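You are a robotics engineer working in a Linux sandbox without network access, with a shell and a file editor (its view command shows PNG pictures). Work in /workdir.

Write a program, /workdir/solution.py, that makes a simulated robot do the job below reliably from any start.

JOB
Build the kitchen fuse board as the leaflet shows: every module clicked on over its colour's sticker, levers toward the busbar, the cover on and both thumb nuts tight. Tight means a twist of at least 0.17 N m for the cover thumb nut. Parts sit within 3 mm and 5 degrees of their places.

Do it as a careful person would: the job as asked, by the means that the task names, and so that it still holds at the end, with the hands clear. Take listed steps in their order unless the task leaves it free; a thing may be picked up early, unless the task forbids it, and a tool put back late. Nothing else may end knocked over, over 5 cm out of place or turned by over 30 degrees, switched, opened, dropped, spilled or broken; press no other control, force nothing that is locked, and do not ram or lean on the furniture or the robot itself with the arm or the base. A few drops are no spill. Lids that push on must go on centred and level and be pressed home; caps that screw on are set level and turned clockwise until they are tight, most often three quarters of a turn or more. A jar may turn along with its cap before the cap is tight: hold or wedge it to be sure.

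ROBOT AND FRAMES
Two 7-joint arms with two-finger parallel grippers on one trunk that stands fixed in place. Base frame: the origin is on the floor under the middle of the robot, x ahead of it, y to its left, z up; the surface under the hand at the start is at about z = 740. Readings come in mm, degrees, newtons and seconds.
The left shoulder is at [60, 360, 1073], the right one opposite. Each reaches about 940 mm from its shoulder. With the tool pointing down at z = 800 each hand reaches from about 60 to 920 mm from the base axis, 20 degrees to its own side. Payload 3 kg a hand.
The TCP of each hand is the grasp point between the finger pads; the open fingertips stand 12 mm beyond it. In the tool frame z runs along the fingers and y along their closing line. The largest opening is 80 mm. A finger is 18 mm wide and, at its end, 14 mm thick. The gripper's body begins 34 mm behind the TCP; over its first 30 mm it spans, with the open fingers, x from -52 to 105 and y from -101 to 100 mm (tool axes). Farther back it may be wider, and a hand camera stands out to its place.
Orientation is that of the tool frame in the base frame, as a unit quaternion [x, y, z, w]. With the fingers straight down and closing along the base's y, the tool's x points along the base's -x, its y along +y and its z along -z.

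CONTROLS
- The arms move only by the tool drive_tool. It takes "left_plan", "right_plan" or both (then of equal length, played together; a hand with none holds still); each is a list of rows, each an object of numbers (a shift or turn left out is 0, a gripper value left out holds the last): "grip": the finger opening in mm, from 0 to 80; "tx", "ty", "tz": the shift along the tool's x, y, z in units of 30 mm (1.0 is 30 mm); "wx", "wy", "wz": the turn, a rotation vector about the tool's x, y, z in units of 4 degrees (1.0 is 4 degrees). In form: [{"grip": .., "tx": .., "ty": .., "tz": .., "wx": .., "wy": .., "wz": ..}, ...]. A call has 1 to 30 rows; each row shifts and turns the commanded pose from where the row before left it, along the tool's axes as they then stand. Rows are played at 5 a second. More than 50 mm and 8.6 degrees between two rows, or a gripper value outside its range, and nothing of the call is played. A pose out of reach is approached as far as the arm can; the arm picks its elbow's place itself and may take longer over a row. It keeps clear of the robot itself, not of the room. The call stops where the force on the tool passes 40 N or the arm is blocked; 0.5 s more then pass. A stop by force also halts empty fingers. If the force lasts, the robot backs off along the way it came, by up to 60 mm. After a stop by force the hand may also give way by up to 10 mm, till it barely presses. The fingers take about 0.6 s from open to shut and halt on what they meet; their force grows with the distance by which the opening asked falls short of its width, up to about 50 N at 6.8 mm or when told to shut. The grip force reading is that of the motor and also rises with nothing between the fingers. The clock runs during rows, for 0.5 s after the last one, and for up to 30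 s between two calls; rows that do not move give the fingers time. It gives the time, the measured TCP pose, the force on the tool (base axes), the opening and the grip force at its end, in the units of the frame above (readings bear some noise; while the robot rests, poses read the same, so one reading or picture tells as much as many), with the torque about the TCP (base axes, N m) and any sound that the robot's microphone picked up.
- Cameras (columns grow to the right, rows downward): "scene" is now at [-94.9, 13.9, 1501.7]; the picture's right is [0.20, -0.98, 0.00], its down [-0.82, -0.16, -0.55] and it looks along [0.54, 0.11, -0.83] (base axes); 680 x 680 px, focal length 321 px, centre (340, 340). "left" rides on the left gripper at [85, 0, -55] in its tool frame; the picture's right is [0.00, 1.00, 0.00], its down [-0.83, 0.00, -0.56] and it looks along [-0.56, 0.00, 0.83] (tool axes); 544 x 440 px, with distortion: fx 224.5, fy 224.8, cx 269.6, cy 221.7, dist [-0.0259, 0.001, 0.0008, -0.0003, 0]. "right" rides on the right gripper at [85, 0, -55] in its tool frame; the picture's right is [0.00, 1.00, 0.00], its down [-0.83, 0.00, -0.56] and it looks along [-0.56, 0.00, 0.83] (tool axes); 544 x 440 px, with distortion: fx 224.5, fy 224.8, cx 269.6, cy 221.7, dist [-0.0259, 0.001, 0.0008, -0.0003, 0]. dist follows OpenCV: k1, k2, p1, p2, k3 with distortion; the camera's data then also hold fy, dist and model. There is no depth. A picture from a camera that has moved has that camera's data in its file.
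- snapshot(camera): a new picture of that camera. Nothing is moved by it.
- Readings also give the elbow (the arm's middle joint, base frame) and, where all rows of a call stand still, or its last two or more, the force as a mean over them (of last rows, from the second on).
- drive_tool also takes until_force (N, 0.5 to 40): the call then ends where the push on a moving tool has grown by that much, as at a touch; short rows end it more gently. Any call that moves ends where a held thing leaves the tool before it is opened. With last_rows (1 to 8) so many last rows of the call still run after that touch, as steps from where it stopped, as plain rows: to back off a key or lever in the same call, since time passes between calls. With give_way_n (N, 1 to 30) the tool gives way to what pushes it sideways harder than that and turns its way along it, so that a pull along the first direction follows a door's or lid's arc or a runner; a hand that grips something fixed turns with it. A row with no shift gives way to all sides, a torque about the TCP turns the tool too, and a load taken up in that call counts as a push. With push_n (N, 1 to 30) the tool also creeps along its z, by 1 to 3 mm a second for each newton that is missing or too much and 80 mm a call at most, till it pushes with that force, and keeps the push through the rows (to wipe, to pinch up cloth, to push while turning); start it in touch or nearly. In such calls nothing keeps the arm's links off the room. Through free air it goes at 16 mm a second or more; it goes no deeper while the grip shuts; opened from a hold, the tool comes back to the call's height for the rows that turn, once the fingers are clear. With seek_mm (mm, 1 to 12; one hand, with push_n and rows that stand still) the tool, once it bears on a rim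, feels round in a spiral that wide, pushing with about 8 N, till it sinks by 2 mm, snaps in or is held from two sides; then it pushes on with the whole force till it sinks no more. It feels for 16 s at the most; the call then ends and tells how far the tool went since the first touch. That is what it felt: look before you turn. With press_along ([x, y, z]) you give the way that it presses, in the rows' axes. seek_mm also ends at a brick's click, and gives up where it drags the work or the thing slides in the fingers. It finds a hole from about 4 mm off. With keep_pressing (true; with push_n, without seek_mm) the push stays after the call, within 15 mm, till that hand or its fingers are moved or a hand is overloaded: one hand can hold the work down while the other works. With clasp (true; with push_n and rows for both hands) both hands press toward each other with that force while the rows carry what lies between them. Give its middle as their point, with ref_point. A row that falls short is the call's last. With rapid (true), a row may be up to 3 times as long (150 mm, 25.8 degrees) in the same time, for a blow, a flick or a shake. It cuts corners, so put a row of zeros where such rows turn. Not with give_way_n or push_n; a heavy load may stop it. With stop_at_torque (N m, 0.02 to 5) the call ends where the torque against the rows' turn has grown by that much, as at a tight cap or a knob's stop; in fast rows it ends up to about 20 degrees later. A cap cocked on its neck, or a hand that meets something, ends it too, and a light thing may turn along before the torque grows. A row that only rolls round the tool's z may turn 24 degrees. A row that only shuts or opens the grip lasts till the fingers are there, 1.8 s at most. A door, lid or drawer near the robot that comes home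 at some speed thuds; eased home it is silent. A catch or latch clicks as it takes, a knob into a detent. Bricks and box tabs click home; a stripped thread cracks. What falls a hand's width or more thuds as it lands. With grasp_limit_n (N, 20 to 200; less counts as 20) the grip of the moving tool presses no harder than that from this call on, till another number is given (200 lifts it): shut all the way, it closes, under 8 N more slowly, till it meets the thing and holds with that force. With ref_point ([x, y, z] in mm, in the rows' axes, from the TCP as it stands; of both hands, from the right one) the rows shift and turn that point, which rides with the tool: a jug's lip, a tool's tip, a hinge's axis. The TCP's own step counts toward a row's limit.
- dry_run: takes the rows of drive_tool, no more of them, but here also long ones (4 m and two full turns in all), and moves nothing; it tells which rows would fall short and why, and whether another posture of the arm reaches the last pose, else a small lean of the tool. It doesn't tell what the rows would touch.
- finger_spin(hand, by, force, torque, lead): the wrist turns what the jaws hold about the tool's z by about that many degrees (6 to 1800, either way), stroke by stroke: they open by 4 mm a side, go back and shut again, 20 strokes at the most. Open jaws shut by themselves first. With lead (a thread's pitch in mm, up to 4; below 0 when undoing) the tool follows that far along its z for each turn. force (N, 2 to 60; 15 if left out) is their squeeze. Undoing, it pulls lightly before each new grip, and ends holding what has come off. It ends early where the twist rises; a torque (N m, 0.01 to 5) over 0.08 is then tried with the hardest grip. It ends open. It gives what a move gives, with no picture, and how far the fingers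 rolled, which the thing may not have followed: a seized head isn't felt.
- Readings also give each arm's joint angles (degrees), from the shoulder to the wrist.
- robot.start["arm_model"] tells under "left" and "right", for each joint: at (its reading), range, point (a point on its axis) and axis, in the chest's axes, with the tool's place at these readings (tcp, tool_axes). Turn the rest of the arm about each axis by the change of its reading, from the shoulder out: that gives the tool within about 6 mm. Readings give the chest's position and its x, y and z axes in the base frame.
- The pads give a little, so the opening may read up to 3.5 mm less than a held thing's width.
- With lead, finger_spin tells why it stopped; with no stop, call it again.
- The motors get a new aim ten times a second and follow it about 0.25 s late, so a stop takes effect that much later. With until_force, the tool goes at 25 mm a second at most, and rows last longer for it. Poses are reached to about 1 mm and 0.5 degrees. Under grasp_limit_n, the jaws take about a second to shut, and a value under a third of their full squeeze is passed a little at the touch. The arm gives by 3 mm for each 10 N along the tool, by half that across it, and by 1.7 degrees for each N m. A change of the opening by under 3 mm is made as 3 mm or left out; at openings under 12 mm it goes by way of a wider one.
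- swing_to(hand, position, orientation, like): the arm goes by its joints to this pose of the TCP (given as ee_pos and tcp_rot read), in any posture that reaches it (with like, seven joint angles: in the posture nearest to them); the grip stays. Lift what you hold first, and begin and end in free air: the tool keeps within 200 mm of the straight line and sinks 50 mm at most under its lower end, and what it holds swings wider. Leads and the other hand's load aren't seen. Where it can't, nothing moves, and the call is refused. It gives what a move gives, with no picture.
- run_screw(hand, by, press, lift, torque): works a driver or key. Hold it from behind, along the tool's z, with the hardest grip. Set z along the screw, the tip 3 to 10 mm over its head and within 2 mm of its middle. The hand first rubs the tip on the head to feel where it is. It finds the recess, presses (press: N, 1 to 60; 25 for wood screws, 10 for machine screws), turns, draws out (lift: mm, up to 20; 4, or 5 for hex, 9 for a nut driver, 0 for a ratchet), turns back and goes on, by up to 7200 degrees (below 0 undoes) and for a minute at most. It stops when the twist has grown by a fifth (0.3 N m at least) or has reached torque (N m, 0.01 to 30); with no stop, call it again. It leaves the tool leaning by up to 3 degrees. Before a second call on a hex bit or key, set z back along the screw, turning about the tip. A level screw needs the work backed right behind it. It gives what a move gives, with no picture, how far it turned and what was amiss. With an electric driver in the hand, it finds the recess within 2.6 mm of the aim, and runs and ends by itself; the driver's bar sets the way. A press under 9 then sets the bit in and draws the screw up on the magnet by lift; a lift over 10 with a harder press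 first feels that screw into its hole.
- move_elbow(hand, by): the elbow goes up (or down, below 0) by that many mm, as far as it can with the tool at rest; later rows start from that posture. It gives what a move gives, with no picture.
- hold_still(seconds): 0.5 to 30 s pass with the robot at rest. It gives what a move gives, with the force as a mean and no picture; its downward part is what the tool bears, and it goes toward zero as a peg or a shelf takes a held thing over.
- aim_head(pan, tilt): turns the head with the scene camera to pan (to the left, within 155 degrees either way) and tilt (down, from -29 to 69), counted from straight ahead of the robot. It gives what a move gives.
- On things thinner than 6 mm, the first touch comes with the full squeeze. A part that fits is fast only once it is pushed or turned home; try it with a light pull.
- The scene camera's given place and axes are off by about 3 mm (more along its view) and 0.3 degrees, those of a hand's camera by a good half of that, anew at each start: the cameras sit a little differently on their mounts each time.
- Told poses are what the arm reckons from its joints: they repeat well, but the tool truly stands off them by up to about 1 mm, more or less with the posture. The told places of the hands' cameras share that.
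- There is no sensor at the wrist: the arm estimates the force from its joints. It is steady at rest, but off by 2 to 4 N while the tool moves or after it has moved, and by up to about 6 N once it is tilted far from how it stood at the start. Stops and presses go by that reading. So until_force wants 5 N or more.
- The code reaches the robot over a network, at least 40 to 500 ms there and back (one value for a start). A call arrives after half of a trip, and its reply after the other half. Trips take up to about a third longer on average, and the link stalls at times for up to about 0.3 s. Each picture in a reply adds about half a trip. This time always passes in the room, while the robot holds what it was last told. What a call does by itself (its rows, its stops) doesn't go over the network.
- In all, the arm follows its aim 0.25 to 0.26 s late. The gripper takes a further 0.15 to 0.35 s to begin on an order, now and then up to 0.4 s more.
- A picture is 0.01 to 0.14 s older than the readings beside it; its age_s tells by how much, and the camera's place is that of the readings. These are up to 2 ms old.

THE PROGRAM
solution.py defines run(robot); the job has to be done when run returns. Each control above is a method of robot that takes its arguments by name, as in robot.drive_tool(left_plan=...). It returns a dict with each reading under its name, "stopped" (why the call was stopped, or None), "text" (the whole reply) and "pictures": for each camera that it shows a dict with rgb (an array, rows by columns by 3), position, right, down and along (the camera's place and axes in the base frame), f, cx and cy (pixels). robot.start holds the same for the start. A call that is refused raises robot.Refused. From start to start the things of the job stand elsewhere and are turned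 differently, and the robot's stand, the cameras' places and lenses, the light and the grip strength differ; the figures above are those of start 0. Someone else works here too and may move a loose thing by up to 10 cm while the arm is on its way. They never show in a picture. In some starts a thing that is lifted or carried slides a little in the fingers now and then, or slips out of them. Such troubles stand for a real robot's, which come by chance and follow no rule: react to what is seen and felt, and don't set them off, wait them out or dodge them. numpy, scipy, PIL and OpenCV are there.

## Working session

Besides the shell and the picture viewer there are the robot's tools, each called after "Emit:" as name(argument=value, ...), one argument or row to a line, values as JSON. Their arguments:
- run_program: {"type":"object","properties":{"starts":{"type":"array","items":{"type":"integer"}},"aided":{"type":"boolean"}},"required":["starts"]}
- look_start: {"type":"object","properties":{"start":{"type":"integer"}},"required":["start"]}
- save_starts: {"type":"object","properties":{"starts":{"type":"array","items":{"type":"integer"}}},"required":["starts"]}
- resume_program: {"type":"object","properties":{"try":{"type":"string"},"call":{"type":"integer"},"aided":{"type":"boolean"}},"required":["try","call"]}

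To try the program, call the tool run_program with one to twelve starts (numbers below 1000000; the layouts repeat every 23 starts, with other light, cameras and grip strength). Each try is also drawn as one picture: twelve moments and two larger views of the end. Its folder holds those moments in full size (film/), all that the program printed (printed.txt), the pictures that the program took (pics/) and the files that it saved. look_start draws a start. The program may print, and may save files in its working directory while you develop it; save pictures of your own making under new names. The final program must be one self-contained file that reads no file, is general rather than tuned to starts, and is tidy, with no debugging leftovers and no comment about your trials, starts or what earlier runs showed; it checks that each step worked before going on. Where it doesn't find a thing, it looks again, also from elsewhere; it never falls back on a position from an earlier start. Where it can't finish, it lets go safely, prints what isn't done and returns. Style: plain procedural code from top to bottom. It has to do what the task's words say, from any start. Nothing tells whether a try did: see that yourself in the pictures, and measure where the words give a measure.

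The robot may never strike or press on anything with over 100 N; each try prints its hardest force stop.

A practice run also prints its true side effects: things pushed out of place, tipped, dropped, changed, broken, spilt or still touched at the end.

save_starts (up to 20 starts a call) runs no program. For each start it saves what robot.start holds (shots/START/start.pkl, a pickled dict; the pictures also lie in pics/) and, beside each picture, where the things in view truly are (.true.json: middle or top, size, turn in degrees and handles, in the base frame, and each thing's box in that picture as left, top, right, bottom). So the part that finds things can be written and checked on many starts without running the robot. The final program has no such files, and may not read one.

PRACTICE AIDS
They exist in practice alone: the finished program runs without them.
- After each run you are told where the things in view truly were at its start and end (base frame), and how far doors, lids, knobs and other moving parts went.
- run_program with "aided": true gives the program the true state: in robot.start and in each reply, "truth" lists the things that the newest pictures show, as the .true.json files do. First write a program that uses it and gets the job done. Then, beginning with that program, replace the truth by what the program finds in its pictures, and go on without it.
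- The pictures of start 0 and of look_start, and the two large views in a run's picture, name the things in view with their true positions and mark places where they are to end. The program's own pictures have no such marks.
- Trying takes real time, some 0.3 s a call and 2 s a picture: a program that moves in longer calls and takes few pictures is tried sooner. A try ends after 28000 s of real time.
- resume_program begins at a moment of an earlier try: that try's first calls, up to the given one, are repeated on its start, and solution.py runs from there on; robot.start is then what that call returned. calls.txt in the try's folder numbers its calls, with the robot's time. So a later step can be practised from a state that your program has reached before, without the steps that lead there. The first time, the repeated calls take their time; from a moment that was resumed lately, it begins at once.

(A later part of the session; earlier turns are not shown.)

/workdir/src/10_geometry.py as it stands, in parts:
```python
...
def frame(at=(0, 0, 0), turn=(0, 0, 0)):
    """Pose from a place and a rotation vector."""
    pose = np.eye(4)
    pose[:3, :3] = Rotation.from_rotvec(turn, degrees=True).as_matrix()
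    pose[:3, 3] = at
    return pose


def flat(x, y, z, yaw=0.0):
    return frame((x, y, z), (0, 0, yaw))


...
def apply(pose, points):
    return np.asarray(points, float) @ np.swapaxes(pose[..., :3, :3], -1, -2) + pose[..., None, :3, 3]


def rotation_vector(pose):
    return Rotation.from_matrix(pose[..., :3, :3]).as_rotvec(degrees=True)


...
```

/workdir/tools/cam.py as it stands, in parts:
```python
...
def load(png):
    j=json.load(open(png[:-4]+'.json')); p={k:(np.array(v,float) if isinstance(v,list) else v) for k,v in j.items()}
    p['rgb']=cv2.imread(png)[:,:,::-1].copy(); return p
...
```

View /workdir/view/a.png

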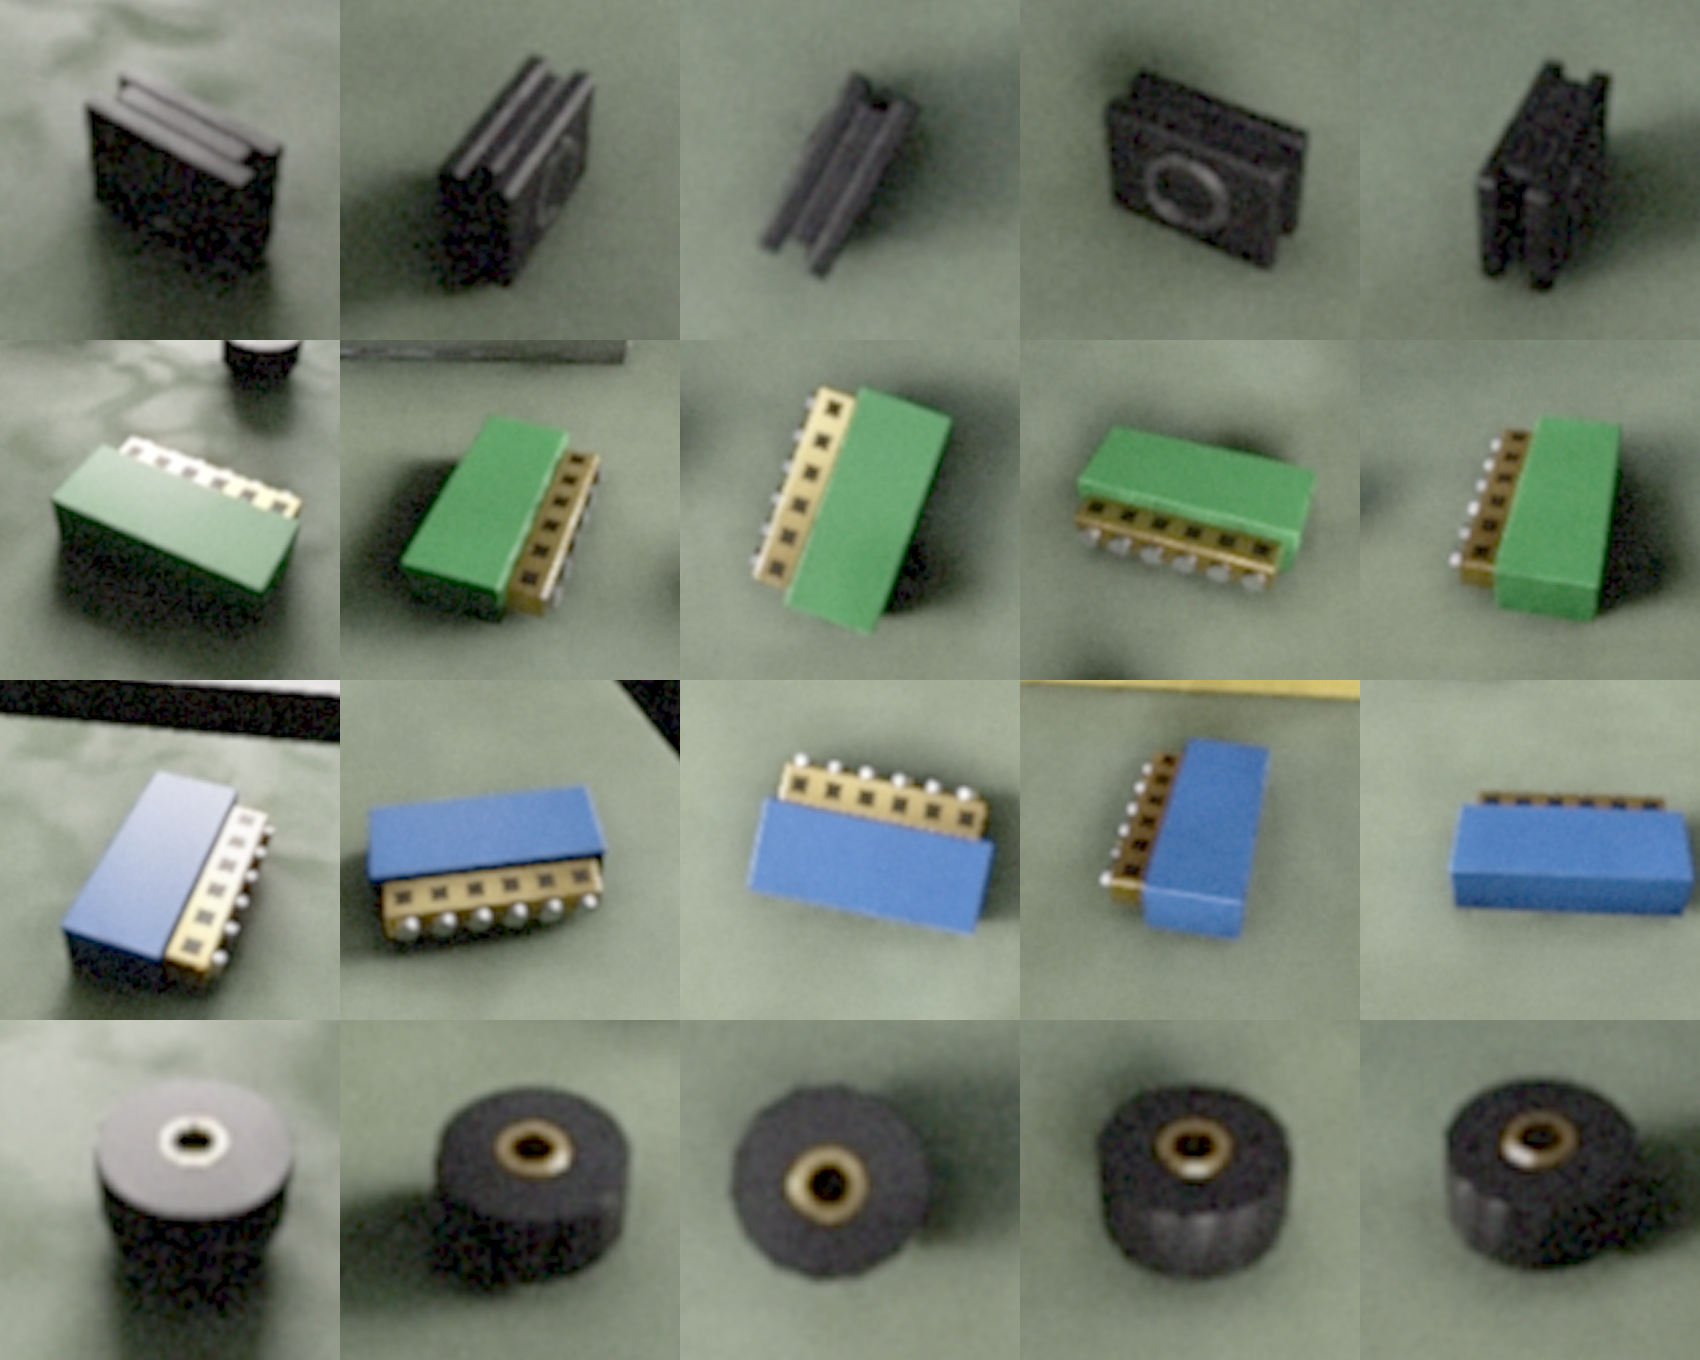

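```bash
cd /workdir && cat > src/20_models.py <<'E'

# ---------------------------------------------------------------- what the things look like
# Each thing is a set of coloured blocks in its own frame: z up from its foot, as it stands in the board.

def block(x, y, z, colour='white'):
    """A span is (from, to), or a half width about zero."""
    spans = [sorted(span) if isinstance(span, tuple) else (-span, span) for span in (x, y, z)]
    return np.array(spans, float).T, COLOURS.index(colour)


def about(middle, half):
    return middle - half, middle + half


def case_blocks():
    blocks = [block(125, 80, (0, 3)), block(125, (-80, -77), (0, 30)), block(125, (77, 80), (0, 10)),
              block(112, 17.5, (3, 11.6), 'grey')]
    blocks += [block(about(x, 1.5), 80, (0, 30)) for x in (-123.5, 123.5)]
    blocks += [block(span, (77, 80), (0, 30)) for span in ((-125, -64), (-40, -12), (12, 40), (64, 125))]
    blocks += [block(about(x, units * 9 - 1.5), (-5, 17.2), (11, 11.9), colour) for colour, x, units in RAIL]
    blocks += [block(about(x, 6.8), (-13.5, -8.6), (11, 11.9), 'dark') for x in range(-100, 101, 25)]
    for x, y in SOCKETS.values():
        for side in (1, -1):
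            blocks += [block(about(x, 27), about(y + side * 8.2, 0.8), (3, 11), 'dark'),
                       block(about(x + side * 28.4, 0.8), about(y, 7), (3, 11), 'dark')]
    for side in (1, -1):
        blocks += [block(about(BUSBAR[0] + side * 49.6, 6), about(BUSBAR[1] + y, 0.8), (3, 16), 'dark') for y in (-4.8, 4.8)]
        blocks.append(block(about(BUSBAR[0] + side * 71.5, 0.8), about(BUSBAR[1], 4), (3, 13), 'dark'))
    for x, y in STUDS:
        blocks += [block(about(x, 3.5), about(y, 3.5), (3, 55), 'yellow'), block(about(x, 2.2), about(y, 2.2), (55, 72), 'grey')]
    return blocks


def module_blocks(colour, units):
    half = units * 9 - 0.5
    blocks = [block(half, 40, (6, 48)), block(half, (18, 40), (0, 6)), block(half, (-40, -18), (0, 6)),
              block(half, 22.5, (48, 66))]
    if colour != 'white':
        blocks += [block(half - 2.5, (-13, -5), (66, 74), colour), block(half - 0.5, (15, 21), (66, 66.3), colour),
                   block(half - 2.5, (-5, 2.7), (66, 66.3), 'dark')]
    return blocks


def bar_blocks(colour):
    return [block(7, 27, (0, 22), colour), block(4, 24, (22, 31), 'yellow')]


def kind_blocks():
    kinds = {colour + ' module': module_blocks(colour, units) for colour, _, units in RAIL}
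    kinds['case'] = case_blocks()
    kinds['cover'] = [block(125, (23, 80), (0, 28)), block(125, (-80, -23), (0, 28)), block((99.6, 125), 23, (0, 28)),
                      block((-125, -99.6), 23, (0, 28)), block(62, (38, 66), (28, 28.3), 'yellow')]
    kinds['grommet'] = [block(4.7, 11.5, (3, 23), 'dark')] + [block(span, 15, (0, 23), 'dark') for span in ((2, 4.7), (-4.7, -2))]
    kinds['busbar'] = [block(70, 3.75, (0, 27), 'yellow')]
    kinds['busbar'] += [block(about(18.3 * (k - 3.5), 2.5), (3.75, 12.5), (22, 23.5), 'orange') for k in range(8)]
    kinds['earth bar'], kinds['neutral bar'] = bar_blocks('green'), bar_blocks('blue')
    kinds['end stop'] = [block(4.5, 24, (6, 38), 'grey')] + [block(4.5, span, (0, 6), 'grey') for span in ((18, 24), (-24, -18))]
    kinds['nut'] = [block(x, y, (0, 16), 'dark') for x, y in ((11, 4.6), (8.4, 8.4), (4.6, 11))]
    kinds['nut'] += [block(x, y, (16, 16.3), 'yellow') for x, y in ((3, (2.8, 4.6)), (3, (-4.6, -2.8)), ((2.8, 4.6), 3), ((-4.6, -2.8), 3))]
    return kinds


def holder(points, boxes):
    """For each point the last box that holds it, or -1."""
    inside = ((points[:, None] > boxes[:, 0]) & (points[:, None] < boxes[:, 1])).all(2)
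    return np.where(inside.any(1), len(boxes) - 1 - inside[:, ::-1].argmax(1), -1)


def spread(low, high, spacing):
    count = max(1, int(round((high - low) / spacing)))
    return low + (np.arange(count) + 0.5) / count * (high - low)


def edge_samples(boxes, colours, spacing):
    """Points on the edges that show, and the edges' directions."""
    points, axes = [], []
    for box in boxes:
        for axis in np.flatnonzero(box[1] - box[0] > 1.9):
            spans = [spread(box[0, k] + 0.5, box[1, k] - 0.5, spacing) if k == axis else box[:, k] for k in range(3)]
            points.append(np.stack(np.meshgrid(*spans), -1).reshape(-1, 3))
            axes += [axis] * len(points[-1])
    points, axes, unit = np.concatenate(points), np.array(axes), np.eye(3)
    around = np.stack([holder(points + 0.1 * (a * unit[axes - 1] + b * unit[axes - 2]), boxes)
                       for a in (1, -1) for b in (1, -1)], 1)
    shows = (around >= 0).sum(1) % 2 == 1
    shows |= (around < 0).any(1) & (np.diff(np.sort(np.append(colours, -1)[around], 1)) > 0).all(1, where=[False, True, True])
    return points[shows], unit[axes[shows]]


def face_samples(boxes, colours, spacing):
    """Points on the outer faces, with their normals and colours."""
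    points, normals, paints = [], [], []
    for box, colour in zip(boxes, colours):
        for axis in range(3):
            for end in (0, 1):
                spans = [box[end:end + 1, k] if k == axis else spread(box[0, k], box[1, k], spacing) for k in range(3)]
                grid = np.stack(np.meshgrid(*spans), -1).reshape(-1, 3)
                normal = np.eye(3)[axis] * (2 * end - 1)
                grid = grid[holder(grid + 0.1 * normal, boxes) < 0]
                if np.delete(box[1] - box[0], axis).min() > 1:
                    points += list(grid)
                    normals += [normal] * len(grid)
                    paints += [colour] * len(grid)
    return np.array(points), np.array(normals), np.array(paints)


def ring_samples(radius, z):
    turn = np.linspace(0, 2 * np.pi, int(4 * radius) + 8, endpoint=False)
    return np.c_[radius * np.cos(turn), radius * np.sin(turn), 0 * turn + z], np.c_[-np.sin(turn), np.cos(turn), 0 * turn]


def build_models():
    for kind, blocks in kind_blocks().items():
        boxes, colours = np.array([box for box, _ in blocks]), np.array([colour for _, colour in blocks])
        size = np.ptp(boxes.reshape(-1, 3), axis=0).max()
        spacing = 5.0 if size > 200 else 3.0 if size > 60 else 2.0
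        edges, directions = edge_samples(boxes, colours, 0.8 * spacing)
        if kind == 'nut':
            rings = [ring_samples(12, 16), ring_samples(12, 0), ring_samples(5, 16.3), ring_samples(2.5, 16.3)]
            edges, directions = (np.concatenate(part) for part in zip(*rings))
        faces, normals, paints = face_samples(boxes, colours, spacing)
        MODELS[kind] = {'boxes': boxes, 'edges': edges, 'directions': directions, 'faces': faces, 'normals': normals,
                        'paints': paints, 'middle': (edges.min(0) + edges.max(0)) / 2,
                        'radius': np.linalg.norm(np.ptp(edges, axis=0)) / 2}


def hand_boxes(gap):
    """Fingers, body, camera and wrist in the tool frame."""
    blocks = [block(19, 102, (-46, -34)), block((-52, 33), 102, (-75, -44)), block(33, 102, (-100, -75)),
              block((72, 98), 17, (-84, -49)), block((30, 116), 17, (-92, -60)), block(48, 48, (-150, -100))]
    for side in (1, -1):
        for half, thick, z in ((9.2, 14.3, (-6, 12)), (9.7, 19.5, (-12, -6)), (10.5, 27, (-36, -12))):
            blocks.append(block(half, (side * gap / 2, side * (gap / 2 + thick)), z))
    return np.array([box for box, _ in blocks])


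def crosses(points, directions, boxes, reach=1.0):
    """Whether the rays from the points meet any of the boxes within reach times their length."""
    directions = np.where(abs(directions) < 1e-6, 1e-6, directions).astype(np.float32)
    enter, leave = np.float32(0), np.float32(reach)
    for k in range(3):
        low, high = ((boxes[:, end, k] - points[:, k, None]).astype(np.float32) / directions[..., k, None] for end in (0, 1))
        enter, leave = np.maximum(enter, np.minimum(low, high)), np.minimum(leave, np.maximum(low, high))
    return (enter < leave).any(1)


def grown(boxes, margin):
    return boxes + np.array([-margin, margin])[:, None]
E
cat > src/00_head.py <<'E'
"""Builds the kitchen fuse board in the leaflet's order."""
import cv2
import numpy as np
from scipy.spatial.transform import Rotation

JOB = {}                                   # all that is known during one run
MODELS = {}
SIDE = {'left': 1, 'right': -1}
SHOULDER = (60.0, 360.0)
EASY_LOW = np.array([-150, -90, -150, 30, -150, -25, -209.0])
EASY_HIGH = np.array([150, 95, 150, 168, 150, 170, 119.0])
MOUNT = ((85.2, 0.0, -55.4), (0.0, -34.2))
COLOURS = ('table', 'white', 'grey', 'dark', 'red', 'yellow', 'orange', 'pink', 'purple', 'blue', 'green')

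# Places in the case: x along the rail from the red end, y from the busbar toward the notches.
RAIL = (('red', -81, 2), ('yellow', -45, 2), ('dark', -18, 1), ('purple', 0, 1), ('blue', 18, 1), ('orange', 36, 1),
        ('pink', 54, 1), ('green', 72, 1), ('white', 90, 1))
SOCKETS = {'earth bar': (-44.3, 57.8), 'neutral bar': (45.6, 57.8)}
BUSBAR = (9.3, -53.0)
STUDS = ((-104.0, 56.0), (104.0, -56.0))
E
cat > src/30_vision.py <<'E'

# ---------------------------------------------------------------- pictures and fitting models to them

def project(view, points):
    """Pixel places and depths."""
    local = (points - view['camera'][:3, 3]) @ view['camera'][:3, :3]
    depth = np.maximum(local[..., 2:], 1.0)
    return local[..., :2] / depth * view['focal'] + view['centre'], depth[..., 0]


def sample(image, pixels, method=cv2.INTER_LINEAR):
    """Image values at a rows x columns array of pixel places."""
    return cv2.remap(image, pixels.astype(np.float32), None, method, borderMode=cv2.BORDER_REPLICATE)


def make_view(picture, hand, tcp, gap):
    """An undistorted picture with the poses of its camera and of the tool that carries it."""
    focal, centre = picture['f'], np.array([picture['cx'], picture['cy']]) - 0.5
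    lens = np.array([[focal, 0, centre[0]], [0, picture.get('fy', focal), centre[1]], [0, 0, 1]])
    maps = cv2.initUndistortRectifyMap(lens, np.array(picture.get('dist', np.zeros(5))), None,
                                       np.array([[focal, 0, centre[0]], [0, focal, centre[1]], [0, 0, 1]]),
                                       picture['rgb'].shape[1::-1], cv2.CV_32FC1)
    mount = frame(MOUNT[0], (0, MOUNT[1][1], 0)) @ frame(turn=(0, 0, 90))
    tool = frame(tcp)
    tool[:3, :3] = Rotation.from_matrix(np.array([picture[axis] for axis in ('right', 'down', 'along')]).T).as_matrix() @ mount[:3, :3].T
    return {'image': cv2.remap(np.ascontiguousarray(picture['rgb']), *maps, cv2.INTER_CUBIC), 'focal': focal, 'centre': centre,
            'hand': hand, 'gap': gap, 'tool': tool, 'camera': tool @ JOB['mount error'][hand] @ mount}


def edge_offsets(view, pixels, normals, blur):
    """How far along its normal the picture's edge lies from each pixel place, and how sure that is (0 to 1)."""
    if 'smooth' not in view:
        view['smooth'] = cv2.GaussianBlur(255 * (view['image'] / np.float32(255)) ** 0.75, (0, 0), 0.5).astype(np.float16)
    steps = np.arange(-int(2.5 * blur + 2), int(2.5 * blur + 2) + 0.1, 0.5)
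    across = pixels[:, None] + steps[:, None] * normals[:, None]
    smooth = view['smooth'].astype(np.float32)
    profile = sum(sample(smooth, across + aside * normals[:, None, ::-1] * [1, -1], cv2.INTER_CUBIC) for aside in (-1, 0, 1)) / 3
    slope = np.linalg.norm(profile[:, 2:] - profile[:, :-2], axis=2)
    before, peak, after = slope[:, :-2], slope[:, 1:-1], slope[:, 2:]
    strength = np.where((peak > before) & (peak >= after) & (peak > 4), peak / (peak + 18), 0)
    place = steps[2:-2] + np.clip(0.25 * (before - after) / np.minimum(before - 2 * peak + after, -1e-6), -0.5, 0.5)
    weight = strength * np.exp(-0.5 * (place / blur) ** 2)
    return (weight * place).sum(1) / (weight.sum(1) + 1e-9), weight.max(1)


def in_sight(view, points, things):
    """Which points the camera sees past the hand and the given things."""
    pixels, depth = project(view, points)
    eye = view['camera'][:3, 3]
    seen = (depth > 25) & (pixels > 5).all(1) & (pixels < [view['image'].shape[1] - 6, BODY_ROW]).all(1)
    screens = [(view['tool'], grown(hand_boxes(view['gap'])[-6:], 1.2))]
    screens += [(thing['pose'], grown(MODELS[thing['kind']]['boxes'], -0.1)) for thing in things]
    for pose, boxes in screens:
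        inward = np.linalg.inv(pose)
        local, bounds = apply(inward, points), np.array([[boxes[:, 0].min(0), boxes[:, 1].max(0)]])
        rays = apply(inward, [eye]) - local
        near = np.flatnonzero(seen & crosses(local, rays, bounds))
        seen[near] = ~crosses(local[near], rays[near], boxes)
    return seen


def edge_terms(view, points, directions, centre, blur):
    """Offsets of the picture's edges, their weights, and how the model's edges move with a shift or a turn about centre."""
    pixels, depth = project(view, points)
    along = project(view, points + 0.1 * directions)[0] - pixels
    length = np.linalg.norm(along, axis=1, keepdims=True) + 1e-9
    normals = along[:, ::-1] * [1, -1] / length
    offsets, weights = edge_offsets(view, pixels, normals, blur)
    gradient = np.c_[normals * view['focal'], -((pixels - view['centre']) * normals).sum(1)] / depth[:, None] @ view['camera'][:3, :3].T
    return offsets, weights, np.minimum(1, length[:, 0] * 15), np.c_[gradient, np.radians(np.cross(points - centre, gradient))]


def fit(thing, views, freedom, others=(), blurs=(3, 2, 1.5, 1, 0.7, 0.7), axes=np.eye(3)):
    """The thing with its pose drawn onto the edges in the views. freedom: expected shifts and turns, along and about axes."""
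    model, pose = MODELS[thing['kind']], thing['pose']
    centre = apply(pose, [model['middle']])[0]
    basis = np.kron(np.eye(2), axes) * freedom
    change, normal, sharpness = np.zeros(6), np.eye(6), 0.0
    for count, blur in enumerate(blurs):
        points, directions = apply(pose, model['edges']), model['directions'] @ pose[:3, :3].T
        if count % 3 == 0:
            sights = [in_sight(view, points, [dict(thing, pose=pose), *others]) for view in views]
        normal, pull, found, sought = np.eye(6), -change, 0.0, 1e-9
        for view, seen in zip(views, sights):
            if seen.sum() > 4:
                offsets, weights, shares, rates = edge_terms(view, points[seen], directions[seen], centre, blur)
                found, sought = found + weights @ shares, sought + shares.sum()
                rates = rates @ basis
                weighted = rates.T * weights * shares / max(blur, 0.7) ** 2
                normal, pull = normal + weighted @ rates, pull + weighted @ offsets
        change = change + np.linalg.solve(normal, pull)
        step = basis @ change
        pose = frame(centre + step[:3], step[3:]) @ frame(-centre) @ thing['pose']
        sharpness = found / sought
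    return dict(thing, pose=pose, sharpness=sharpness, samples=sought, doubt=np.sqrt(np.diag(np.linalg.inv(normal))) * freedom)


def calibrate(view):
    """How the camera really sits on the hand, from the open fingers' edges in its picture."""
    share = np.linspace(0, 1, 10)[:, None]
    ends = np.array(FINGER_EDGES, float) + [0, view['gap'] / 2, 0]
    ends = np.concatenate([ends, ends * [1, -1, 1]])
    points = apply(view['tool'], (ends[:, :1] * (1 - share) + ends[:, 1:] * share).reshape(-1, 3))
    directions = np.repeat(ends[:, 1] - ends[:, 0], 10, 0) @ view['tool'][:3, :3].T
    directions /= np.linalg.norm(directions, axis=1, keepdims=True)
    grey = cv2.GaussianBlur(view['image'].astype(np.float32).mean(2), (0, 0), 1)
    slopes = np.dstack([cv2.Sobel(grey, -1, 0, 1), -cv2.Sobel(grey, -1, 1, 0)]) / 8
    along = project(view, points + 0.1 * directions)[0] - project(view, points)[0]
    shifts = np.stack(np.meshgrid(*[np.arange(-7, 7.1, 0.7)] * 3), -1).reshape(-1, 3)
    slope = abs((sample(slopes, project(view, points + shifts[:, None])[0]) * along).sum(2)) / np.linalg.norm(along, axis=1)
    shift = shifts[(slope / (slope + 8)).mean(1).argmax()]
    for blur in (1.5, 1, 1, 0.7, 0.7):
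        offsets, weights, _, rates = edge_terms(view, points + shift, directions, 0, blur)
        weighted = rates[:, :3].T * weights
        shift = shift + np.linalg.solve(weighted @ rates[:, :3] + 0.1 * np.eye(3), weighted @ offsets)
    return -shift @ view['tool'][:3, :3]
E
cat >> src/00_head.py <<'E'

BODY_ROW = 380                             # below this row of its picture the hand hides the view
FINGER_EDGES = (((9.05, 1.5, 9.53), (9.05, 13.2, 9.53)), ((9.05, 9.15, 8), (9.05, 9.15, -4.1)),
                ((9.05, 14.21, 8), (9.05, 14.21, -4.1)), ((7.5, 8.02, -5.63), (-5, 8.02, -5.63)),
                ((-8.07, 1.5, -5.63), (-8.07, 6.1, -5.63)), ((9.05, 3, -5.63), (9.05, 8.1, -5.63)),
                ((9.05, 17.02, -8), (10, 24, -20)))
E
cat > tools/env.py <<'E'
import glob,pickle,json,time,sys
exec(''.join(open(f).read() for f in sorted(glob.glob('/workdir/src/*.py'))))
np.set_printoptions(precision=2, suppress=True, linewidth=200)
build_models()
JOB['mount error']={h:np.eye(4) for h in SIDE}
def tile(ims,cols):
    H=max(i.shape[0] for i in ims);W=max(i.shape[1] for i in ims)
    M=np.zeros(((len(ims)+cols-1)//cols*H,cols*W,3),np.uint8)
    for k,i in enumerate(ims): M[k//cols*H:k//cols*H+i.shape[0],k%cols*W:k%cols*W+i.shape[1]]=i
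    return M
def save(f,im): cv2.imwrite(f,np.ascontiguousarray(im[:,:,::-1]))
def draw(view,things,others=(),size=None,scale=2,gamma=.7,pad=10):
    U=[]
    for t in things:
        P=apply(t['pose'],MODELS[t['kind']]['edges']); U.append(project(view,P[in_sight(view,P,[*things,*others])])[0])
    uv=np.concatenate(U) if U else np.zeros((0,2))
    if size and len(uv): lo=uv.min(0)-pad; hi=uv.max(0)+pad; s=size/(hi-lo).max()
    else: lo=np.zeros(2); hi=np.array([544,390.]); s=size/544 if size else scale
    im=cv2.warpAffine((255*(view['image']/255)**gamma).astype(np.uint8),np.array([[s,0,-s*lo[0]],[0,s,-s*lo[1]]]),tuple(((hi-lo)*s).astype(int)),flags=cv2.INTER_CUBIC)
    for k,u in enumerate(U):
        for q in (u-lo)*s: cv2.circle(im,(int(q[0]*16),int(q[1]*16)),10,((255,0,0),(0,255,255),(255,0,255))[k%3],-1,cv2.LINE_AA,4)
    return im
def survey_views(folder):
    P=pickle.load(open(folder+'/survey.pkl','rb'))
    JOB['mount error']={h:np.eye(4) for h in SIDE}
    mk=lambda p:make_view(p,p['hand'],p['tcp'],p['gap'])
    C={h:np.array([calibrate(mk(p)) for p in P if p['hand']==h]) for h in SIDE}
    JOB['mount error']={h:frame(np.median(C[h],0)) for h in SIDE}
    return [mk(p) for p in P],C
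def truth(s):
    T={}
    for c in ['scene','left','right']:
        for t in json.load(open(f'/workdir/shots/{s%23}/pics/000_{c}.true.json'))['things']: T[(t['name'],tuple(t['centre']))]=t
    return list(T.values())
E
cat > /tmp/t.py <<'E'
exec(open('/workdir/tools/env.py').read())
print({k:(len(m['edges']),len(m['faces'])) for k,m in MODELS.items()})
ims=[]
for s in (23,30,33,37):
    t0=time.time(); V,C=survey_views(f'runs/010_start{s}'); print(s,time.time()-t0,{h:(np.median(c,0),c.std(0)) for h,c in C.items()})
    for t in truth(s):
        k={'fuse board case':'case','fuse board cover':'cover'}.get(t['name'])
        if not k: continue
        th=dict(kind=k,pose=flat(*t['centre'][:2],740,t['yaw']))
        for h in SIDE:
            t0=time.time(); r=fit(th,[v for v in V if v['hand']==h],np.array([5,5,5,1,1,3.]))
            print(' ',k,h,r['pose'][:3,3]-th['pose'][:3,3],rotation_vector(r['pose']@np.linalg.inv(th['pose'])),round(r['sharpness'],2),r['doubt'],round(time.time()-t0,2))
        if k=='case': ims.append(draw(V[10],[r],size=700))
save('view/a.png',tile(ims,4))
E
python /tmp/t.py
```

```text
{'red module': (582, 2314), 'yellow module': (582, 2314), 'dark module': (424, 1654), 'purple module': (424, 1654), 'blue module': (424, 1654), 'orange module': (424, 1654), 'pink module': (424, 1654), 'green module': (424, 1654), 'white module': (326, 1604), 'case': (2146, 6170), 'cover': (856, 3970), 'grommet': (276, 1004), 'busbar': (448, 1216), 'earth bar': (368, 1377), 'neutral bar': (368, 1377), 'end stop': (256, 1172), 'nut': (158, 680)}
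23 1.6644763946533203 {'left': (array([ 0.27, -2.61, -0.38]), array([0.05, 0.02, 0.02])), 'right': (array([-2.26,  1.56,  2.34]), array([0.03, 0.04, 0.05]))}
  case left [ 0.78  0.4  -1.18] [-0.15 -0.31 -0.3 ] 0.53 [0.04 0.04 0.07 0.06 0.04 0.02] 0.25
  case right [ 0.52  0.5  -0.1 ] [ 0.03 -0.06 -0.44] 0.47 [0.04 0.06 0.08 0.05 0.04 0.03] 0.23
  cover left [ 1.92 -0.35 -0.93] [-0.47 -0.2   0.37] 0.53 [0.06 0.08 0.11 0.06 0.06 0.05] 0.13
  cover right [0.97 0.13 0.79] [ 0.45 -0.04  0.25] 0.63 [0.06 0.04 0.1  0.08 0.07 0.03] 0.13
30 1.653639793395996 {'left': (array([-0.57, -0.61,  2.41]), array([0.03, 0.02, 0.03])), 'right': (array([-0.55,  0.61, -1.4 ]), array([0.07, 0.07, 0.04]))}
  case left [-0.32  0.37  0.03] [-0.08  0.08 -0.2 ] 0.54 [0.03 0.04 0.05 0.04 0.05 0.02] 0.25
  case right [-2.14 -1.05 -0.37] [-0.22  0.2  -0.11] 0.47 [0.04 0.06 0.07 0.04 0.06 0.02] 0.25
  cover left [-0.2  -0.16  0.44] [-0.23  0.04 -0.19] 0.5 [0.07 0.19 0.18 0.06 0.07 0.07] 0.09
  cover right [-1.83 -1.03  1.43] [ 0.05 -0.   -0.25] 0.53 [0.06 0.04 0.1  0.11 0.06 0.03] 0.13
33 2.042698860168457 {'left': (array([-0.93, -1.92,  1.48]), array([0.03, 0.01, 0.01])), 'right': (array([-1.97,  1.7 ,  1.58]), array([0.02, 0.01, 0.02]))}
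  case left [1.25 0.44 0.3 ] [-0.08 -0.1  -0.07] 0.56 [0.03 0.04 0.07 0.04 0.04 0.02] 0.3
  case right [-0.78 -0.22  0.27] [-0.23  0.19  0.07] 0.62 [0.04 0.04 0.07 0.06 0.04 0.02] 0.32
  cover left [1.71 1.96 1.34] [-0.05 -0.05 -0.08] 0.56 [0.07 0.17 0.16 0.05 0.06 0.06] 0.13
  cover right [-0.43  0.49  0.58] [-0.13 -0.03  0.01] 0.66 [0.05 0.04 0.09 0.1  0.06 0.03] 0.19
37 2.0816562175750732 {'left': (array([-1.01,  0.95,  0.12]), array([0.05, 0.02, 0.03])), 'right': (array([-0.58, -1.95,  0.69]), array([0.06, 0.02, 0.02]))}
  case left [0.07 0.08 0.47] [-0.08 -0.22 -0.01] 0.5 [0.03 0.05 0.06 0.05 0.05 0.02] 0.36
  case right [0.95 0.17 1.54] [ 0.12  0.07 -0.13] 0.48 [0.03 0.07 0.08 0.03 0.06 0.02] 0.28
  cover left [0.36 0.76 0.65] [-0.16 -0.02 -0.17] 0.51 [0.06 0.09 0.11 0.07 0.06 0.04] 0.17
  cover right [0.42 0.72 1.68] [ 0.5   0.04 -0.27] 0.59 [0.06 0.04 0.1  0.08 0.07 0.03] 0.17
```

```bash
cd /workdir && cat >> tools/env.py <<'E'
KIND={'fuse board case':'case','fuse board cover':'cover','cable entry grommet':'grommet','yellow busbar':'busbar','red isolator':'red module','yellow safety trip':'yellow module','black hob breaker':'dark module','purple oven breaker':'purple module','blue worktop breaker':'blue module','orange washer breaker':'orange module','pink fridge breaker':'pink module','green lighting breaker':'green module','blanking module':'white module','rail end stop':'end stop'}
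def true_things(s,V):
    out=[]
    for t in truth(s):
        k=KIND.get(t['name'])
        if not k: continue
        m=MODELS[k]['middle']; c=[]
        for tilt in ((90,-90) if t['tilt']>45 else (0,)):
          for dy in ((0,90,180,270) if tilt else (0,)):
            th=dict(kind=k,pose=flat(*t['centre'][:2],740.3+(m[2] if not tilt else t['size'][0]/2),t['yaw']+dy)@frame(turn=(0,tilt,0))@frame(-m))
            c.append(fit(th,V,np.array([3,3,.5,.1,.1,3.])))
        out.append(max(c,key=lambda r:r['sharpness']))
    return out
E
cat > /tmp/t.py <<'E'
exec(open('/workdir/tools/env.py').read())
D={}
for s in (23,30,33,37):
    V,C=survey_views(f'runs/010_start{s}'); TT=true_things(s,V); D[s]=TT
    print(s,[(t['kind'][:6],round(t['sharpness'],2)) for t in TT])
pickle.dump(D,open('view/true.pkl','wb'))
pal=np.array([[90,140,80],[255,255,255],[128,128,128],[40,40,40],[255,0,0],[255,220,0],[255,128,0],[255,130,200],[140,0,200],[0,90,255],[0,255,0]])
ims=[]
for s in (23,30,33,37):
    V,C=survey_views(f'runs/010_start{s}'); TT=D[s]; A=np.zeros((500,500,3),np.uint8); B=A.copy()
    for v in V:
        rows=[]
        for t in TT:
            m=MODELS[t['kind']]; P=apply(t['pose'],m['faces']); ok=(m['normals']@t['pose'][2,:3]>.5)|(m['paints']==3); ok[ok]=in_sight(v,P[ok],TT)
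            if ok.any(): rows.append(np.c_[sample(v['image'],project(v,P[ok])[0][None])[0],m['paints'][ok]])
        g=np.stack(np.meshgrid(np.arange(220,900,12.),np.arange(-100,240,12.),[740.]),-1).reshape(-1,3); g=g[in_sight(v,g,TT)]
        rows.append(np.c_[sample(v['image'],project(v,g)[0][None])[0],0*g[:,0]]); R=np.concatenate(rows).astype(float)
        R=R[np.argsort(R[:,3],kind='stable')]; L=np.log(R[:,:3]+12); u=L[:,0]-L[:,1]; w=L[:,2]-L[:,1]
        for a,b,l,c in zip(u,w,L.max(1),R[:,3].astype(int)):
            A[int(np.clip(300-b*150,0,499)),int(np.clip(200+a*150,0,499))]=pal[c] if c!=3 else (0,160,160)
            B[int(np.clip(499-(l-2.4)*150,0,499)),int(np.clip(250+(a+b)*200,0,499))]=pal[c] if c!=3 else (0,160,160)
    ims+=[A,B]
save('view/a.png',tile(ims[::2]+ims[1::2],4))
E
python /tmp/t.py
```

```text
23 [('case', np.float64(0.5)), ('gromme', np.float64(0.12)), ('gromme', np.float64(0.11)), ('gromme', np.float64(0.13)), ('busbar', np.float64(0.55)), ('cover', np.float64(0.56)), ('red mo', np.float64(0.59)), ('yellow', np.float64(0.61)), ('dark m', np.float64(0.55)), ('purple', np.float64(0.56)), ('blue m', np.float64(0.59)), ('orange', np.float64(0.55)), ('pink m', np.float64(0.52)), ('green ', np.float64(0.53)), ('white ', np.float64(0.62)), ('end st', np.float64(0.44))]
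30 [('case', np.float64(0.48)), ('gromme', np.float64(0.13)), ('gromme', np.float64(0.11)), ('gromme', np.float64(0.08)), ('busbar', np.float64(0.53)), ('cover', np.float64(0.48)), ('red mo', np.float64(0.49)), ('yellow', np.float64(0.5)), ('dark m', np.float64(0.46)), ('purple', np.float64(0.38)), ('blue m', np.float64(0.47)), ('orange', np.float64(0.46)), ('pink m', np.float64(0.41)), ('green ', np.float64(0.41)), ('white ', np.float64(0.43)), ('end st', np.float64(0.36))]
33 [('case', np.float64(0.57)), ('gromme', np.float64(0.18)), ('gromme', np.float64(0.17)), ('gromme', np.float64(0.14)), ('busbar', np.float64(0.59)), ('cover', np.float64(0.59)), ('red mo', np.float64(0.57)), ('yellow', np.float64(0.54)), ('dark m', np.float64(0.58)), ('purple', np.float64(0.6)), ('blue m', np.float64(0.55)), ('orange', np.float64(0.56)), ('pink m', np.float64(0.57)), ('green ', np.float64(0.55)), ('white ', np.float64(0.65)), ('end st', np.float64(0.44))]
37 [('case', np.float64(0.47)), ('gromme', np.float64(0.13)), ('gromme', np.float64(0.12)), ('gromme', np.float64(0.14)), ('busbar', np.float64(0.49)), ('cover', np.float64(0.54)), ('red mo', np.float64(0.56)), ('yellow', np.float64(0.53)), ('dark m', np.float64(0.49)), ('purple', np.float64(0.48)), ('blue m', np.float64(0.52)), ('orange', np.float64(0.45)), ('pink m', np.float64(0.48)), ('green ', np.float64(0.47)), ('white ', np.float64(0.5)), ('end st', np.float64(0.38))]
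```

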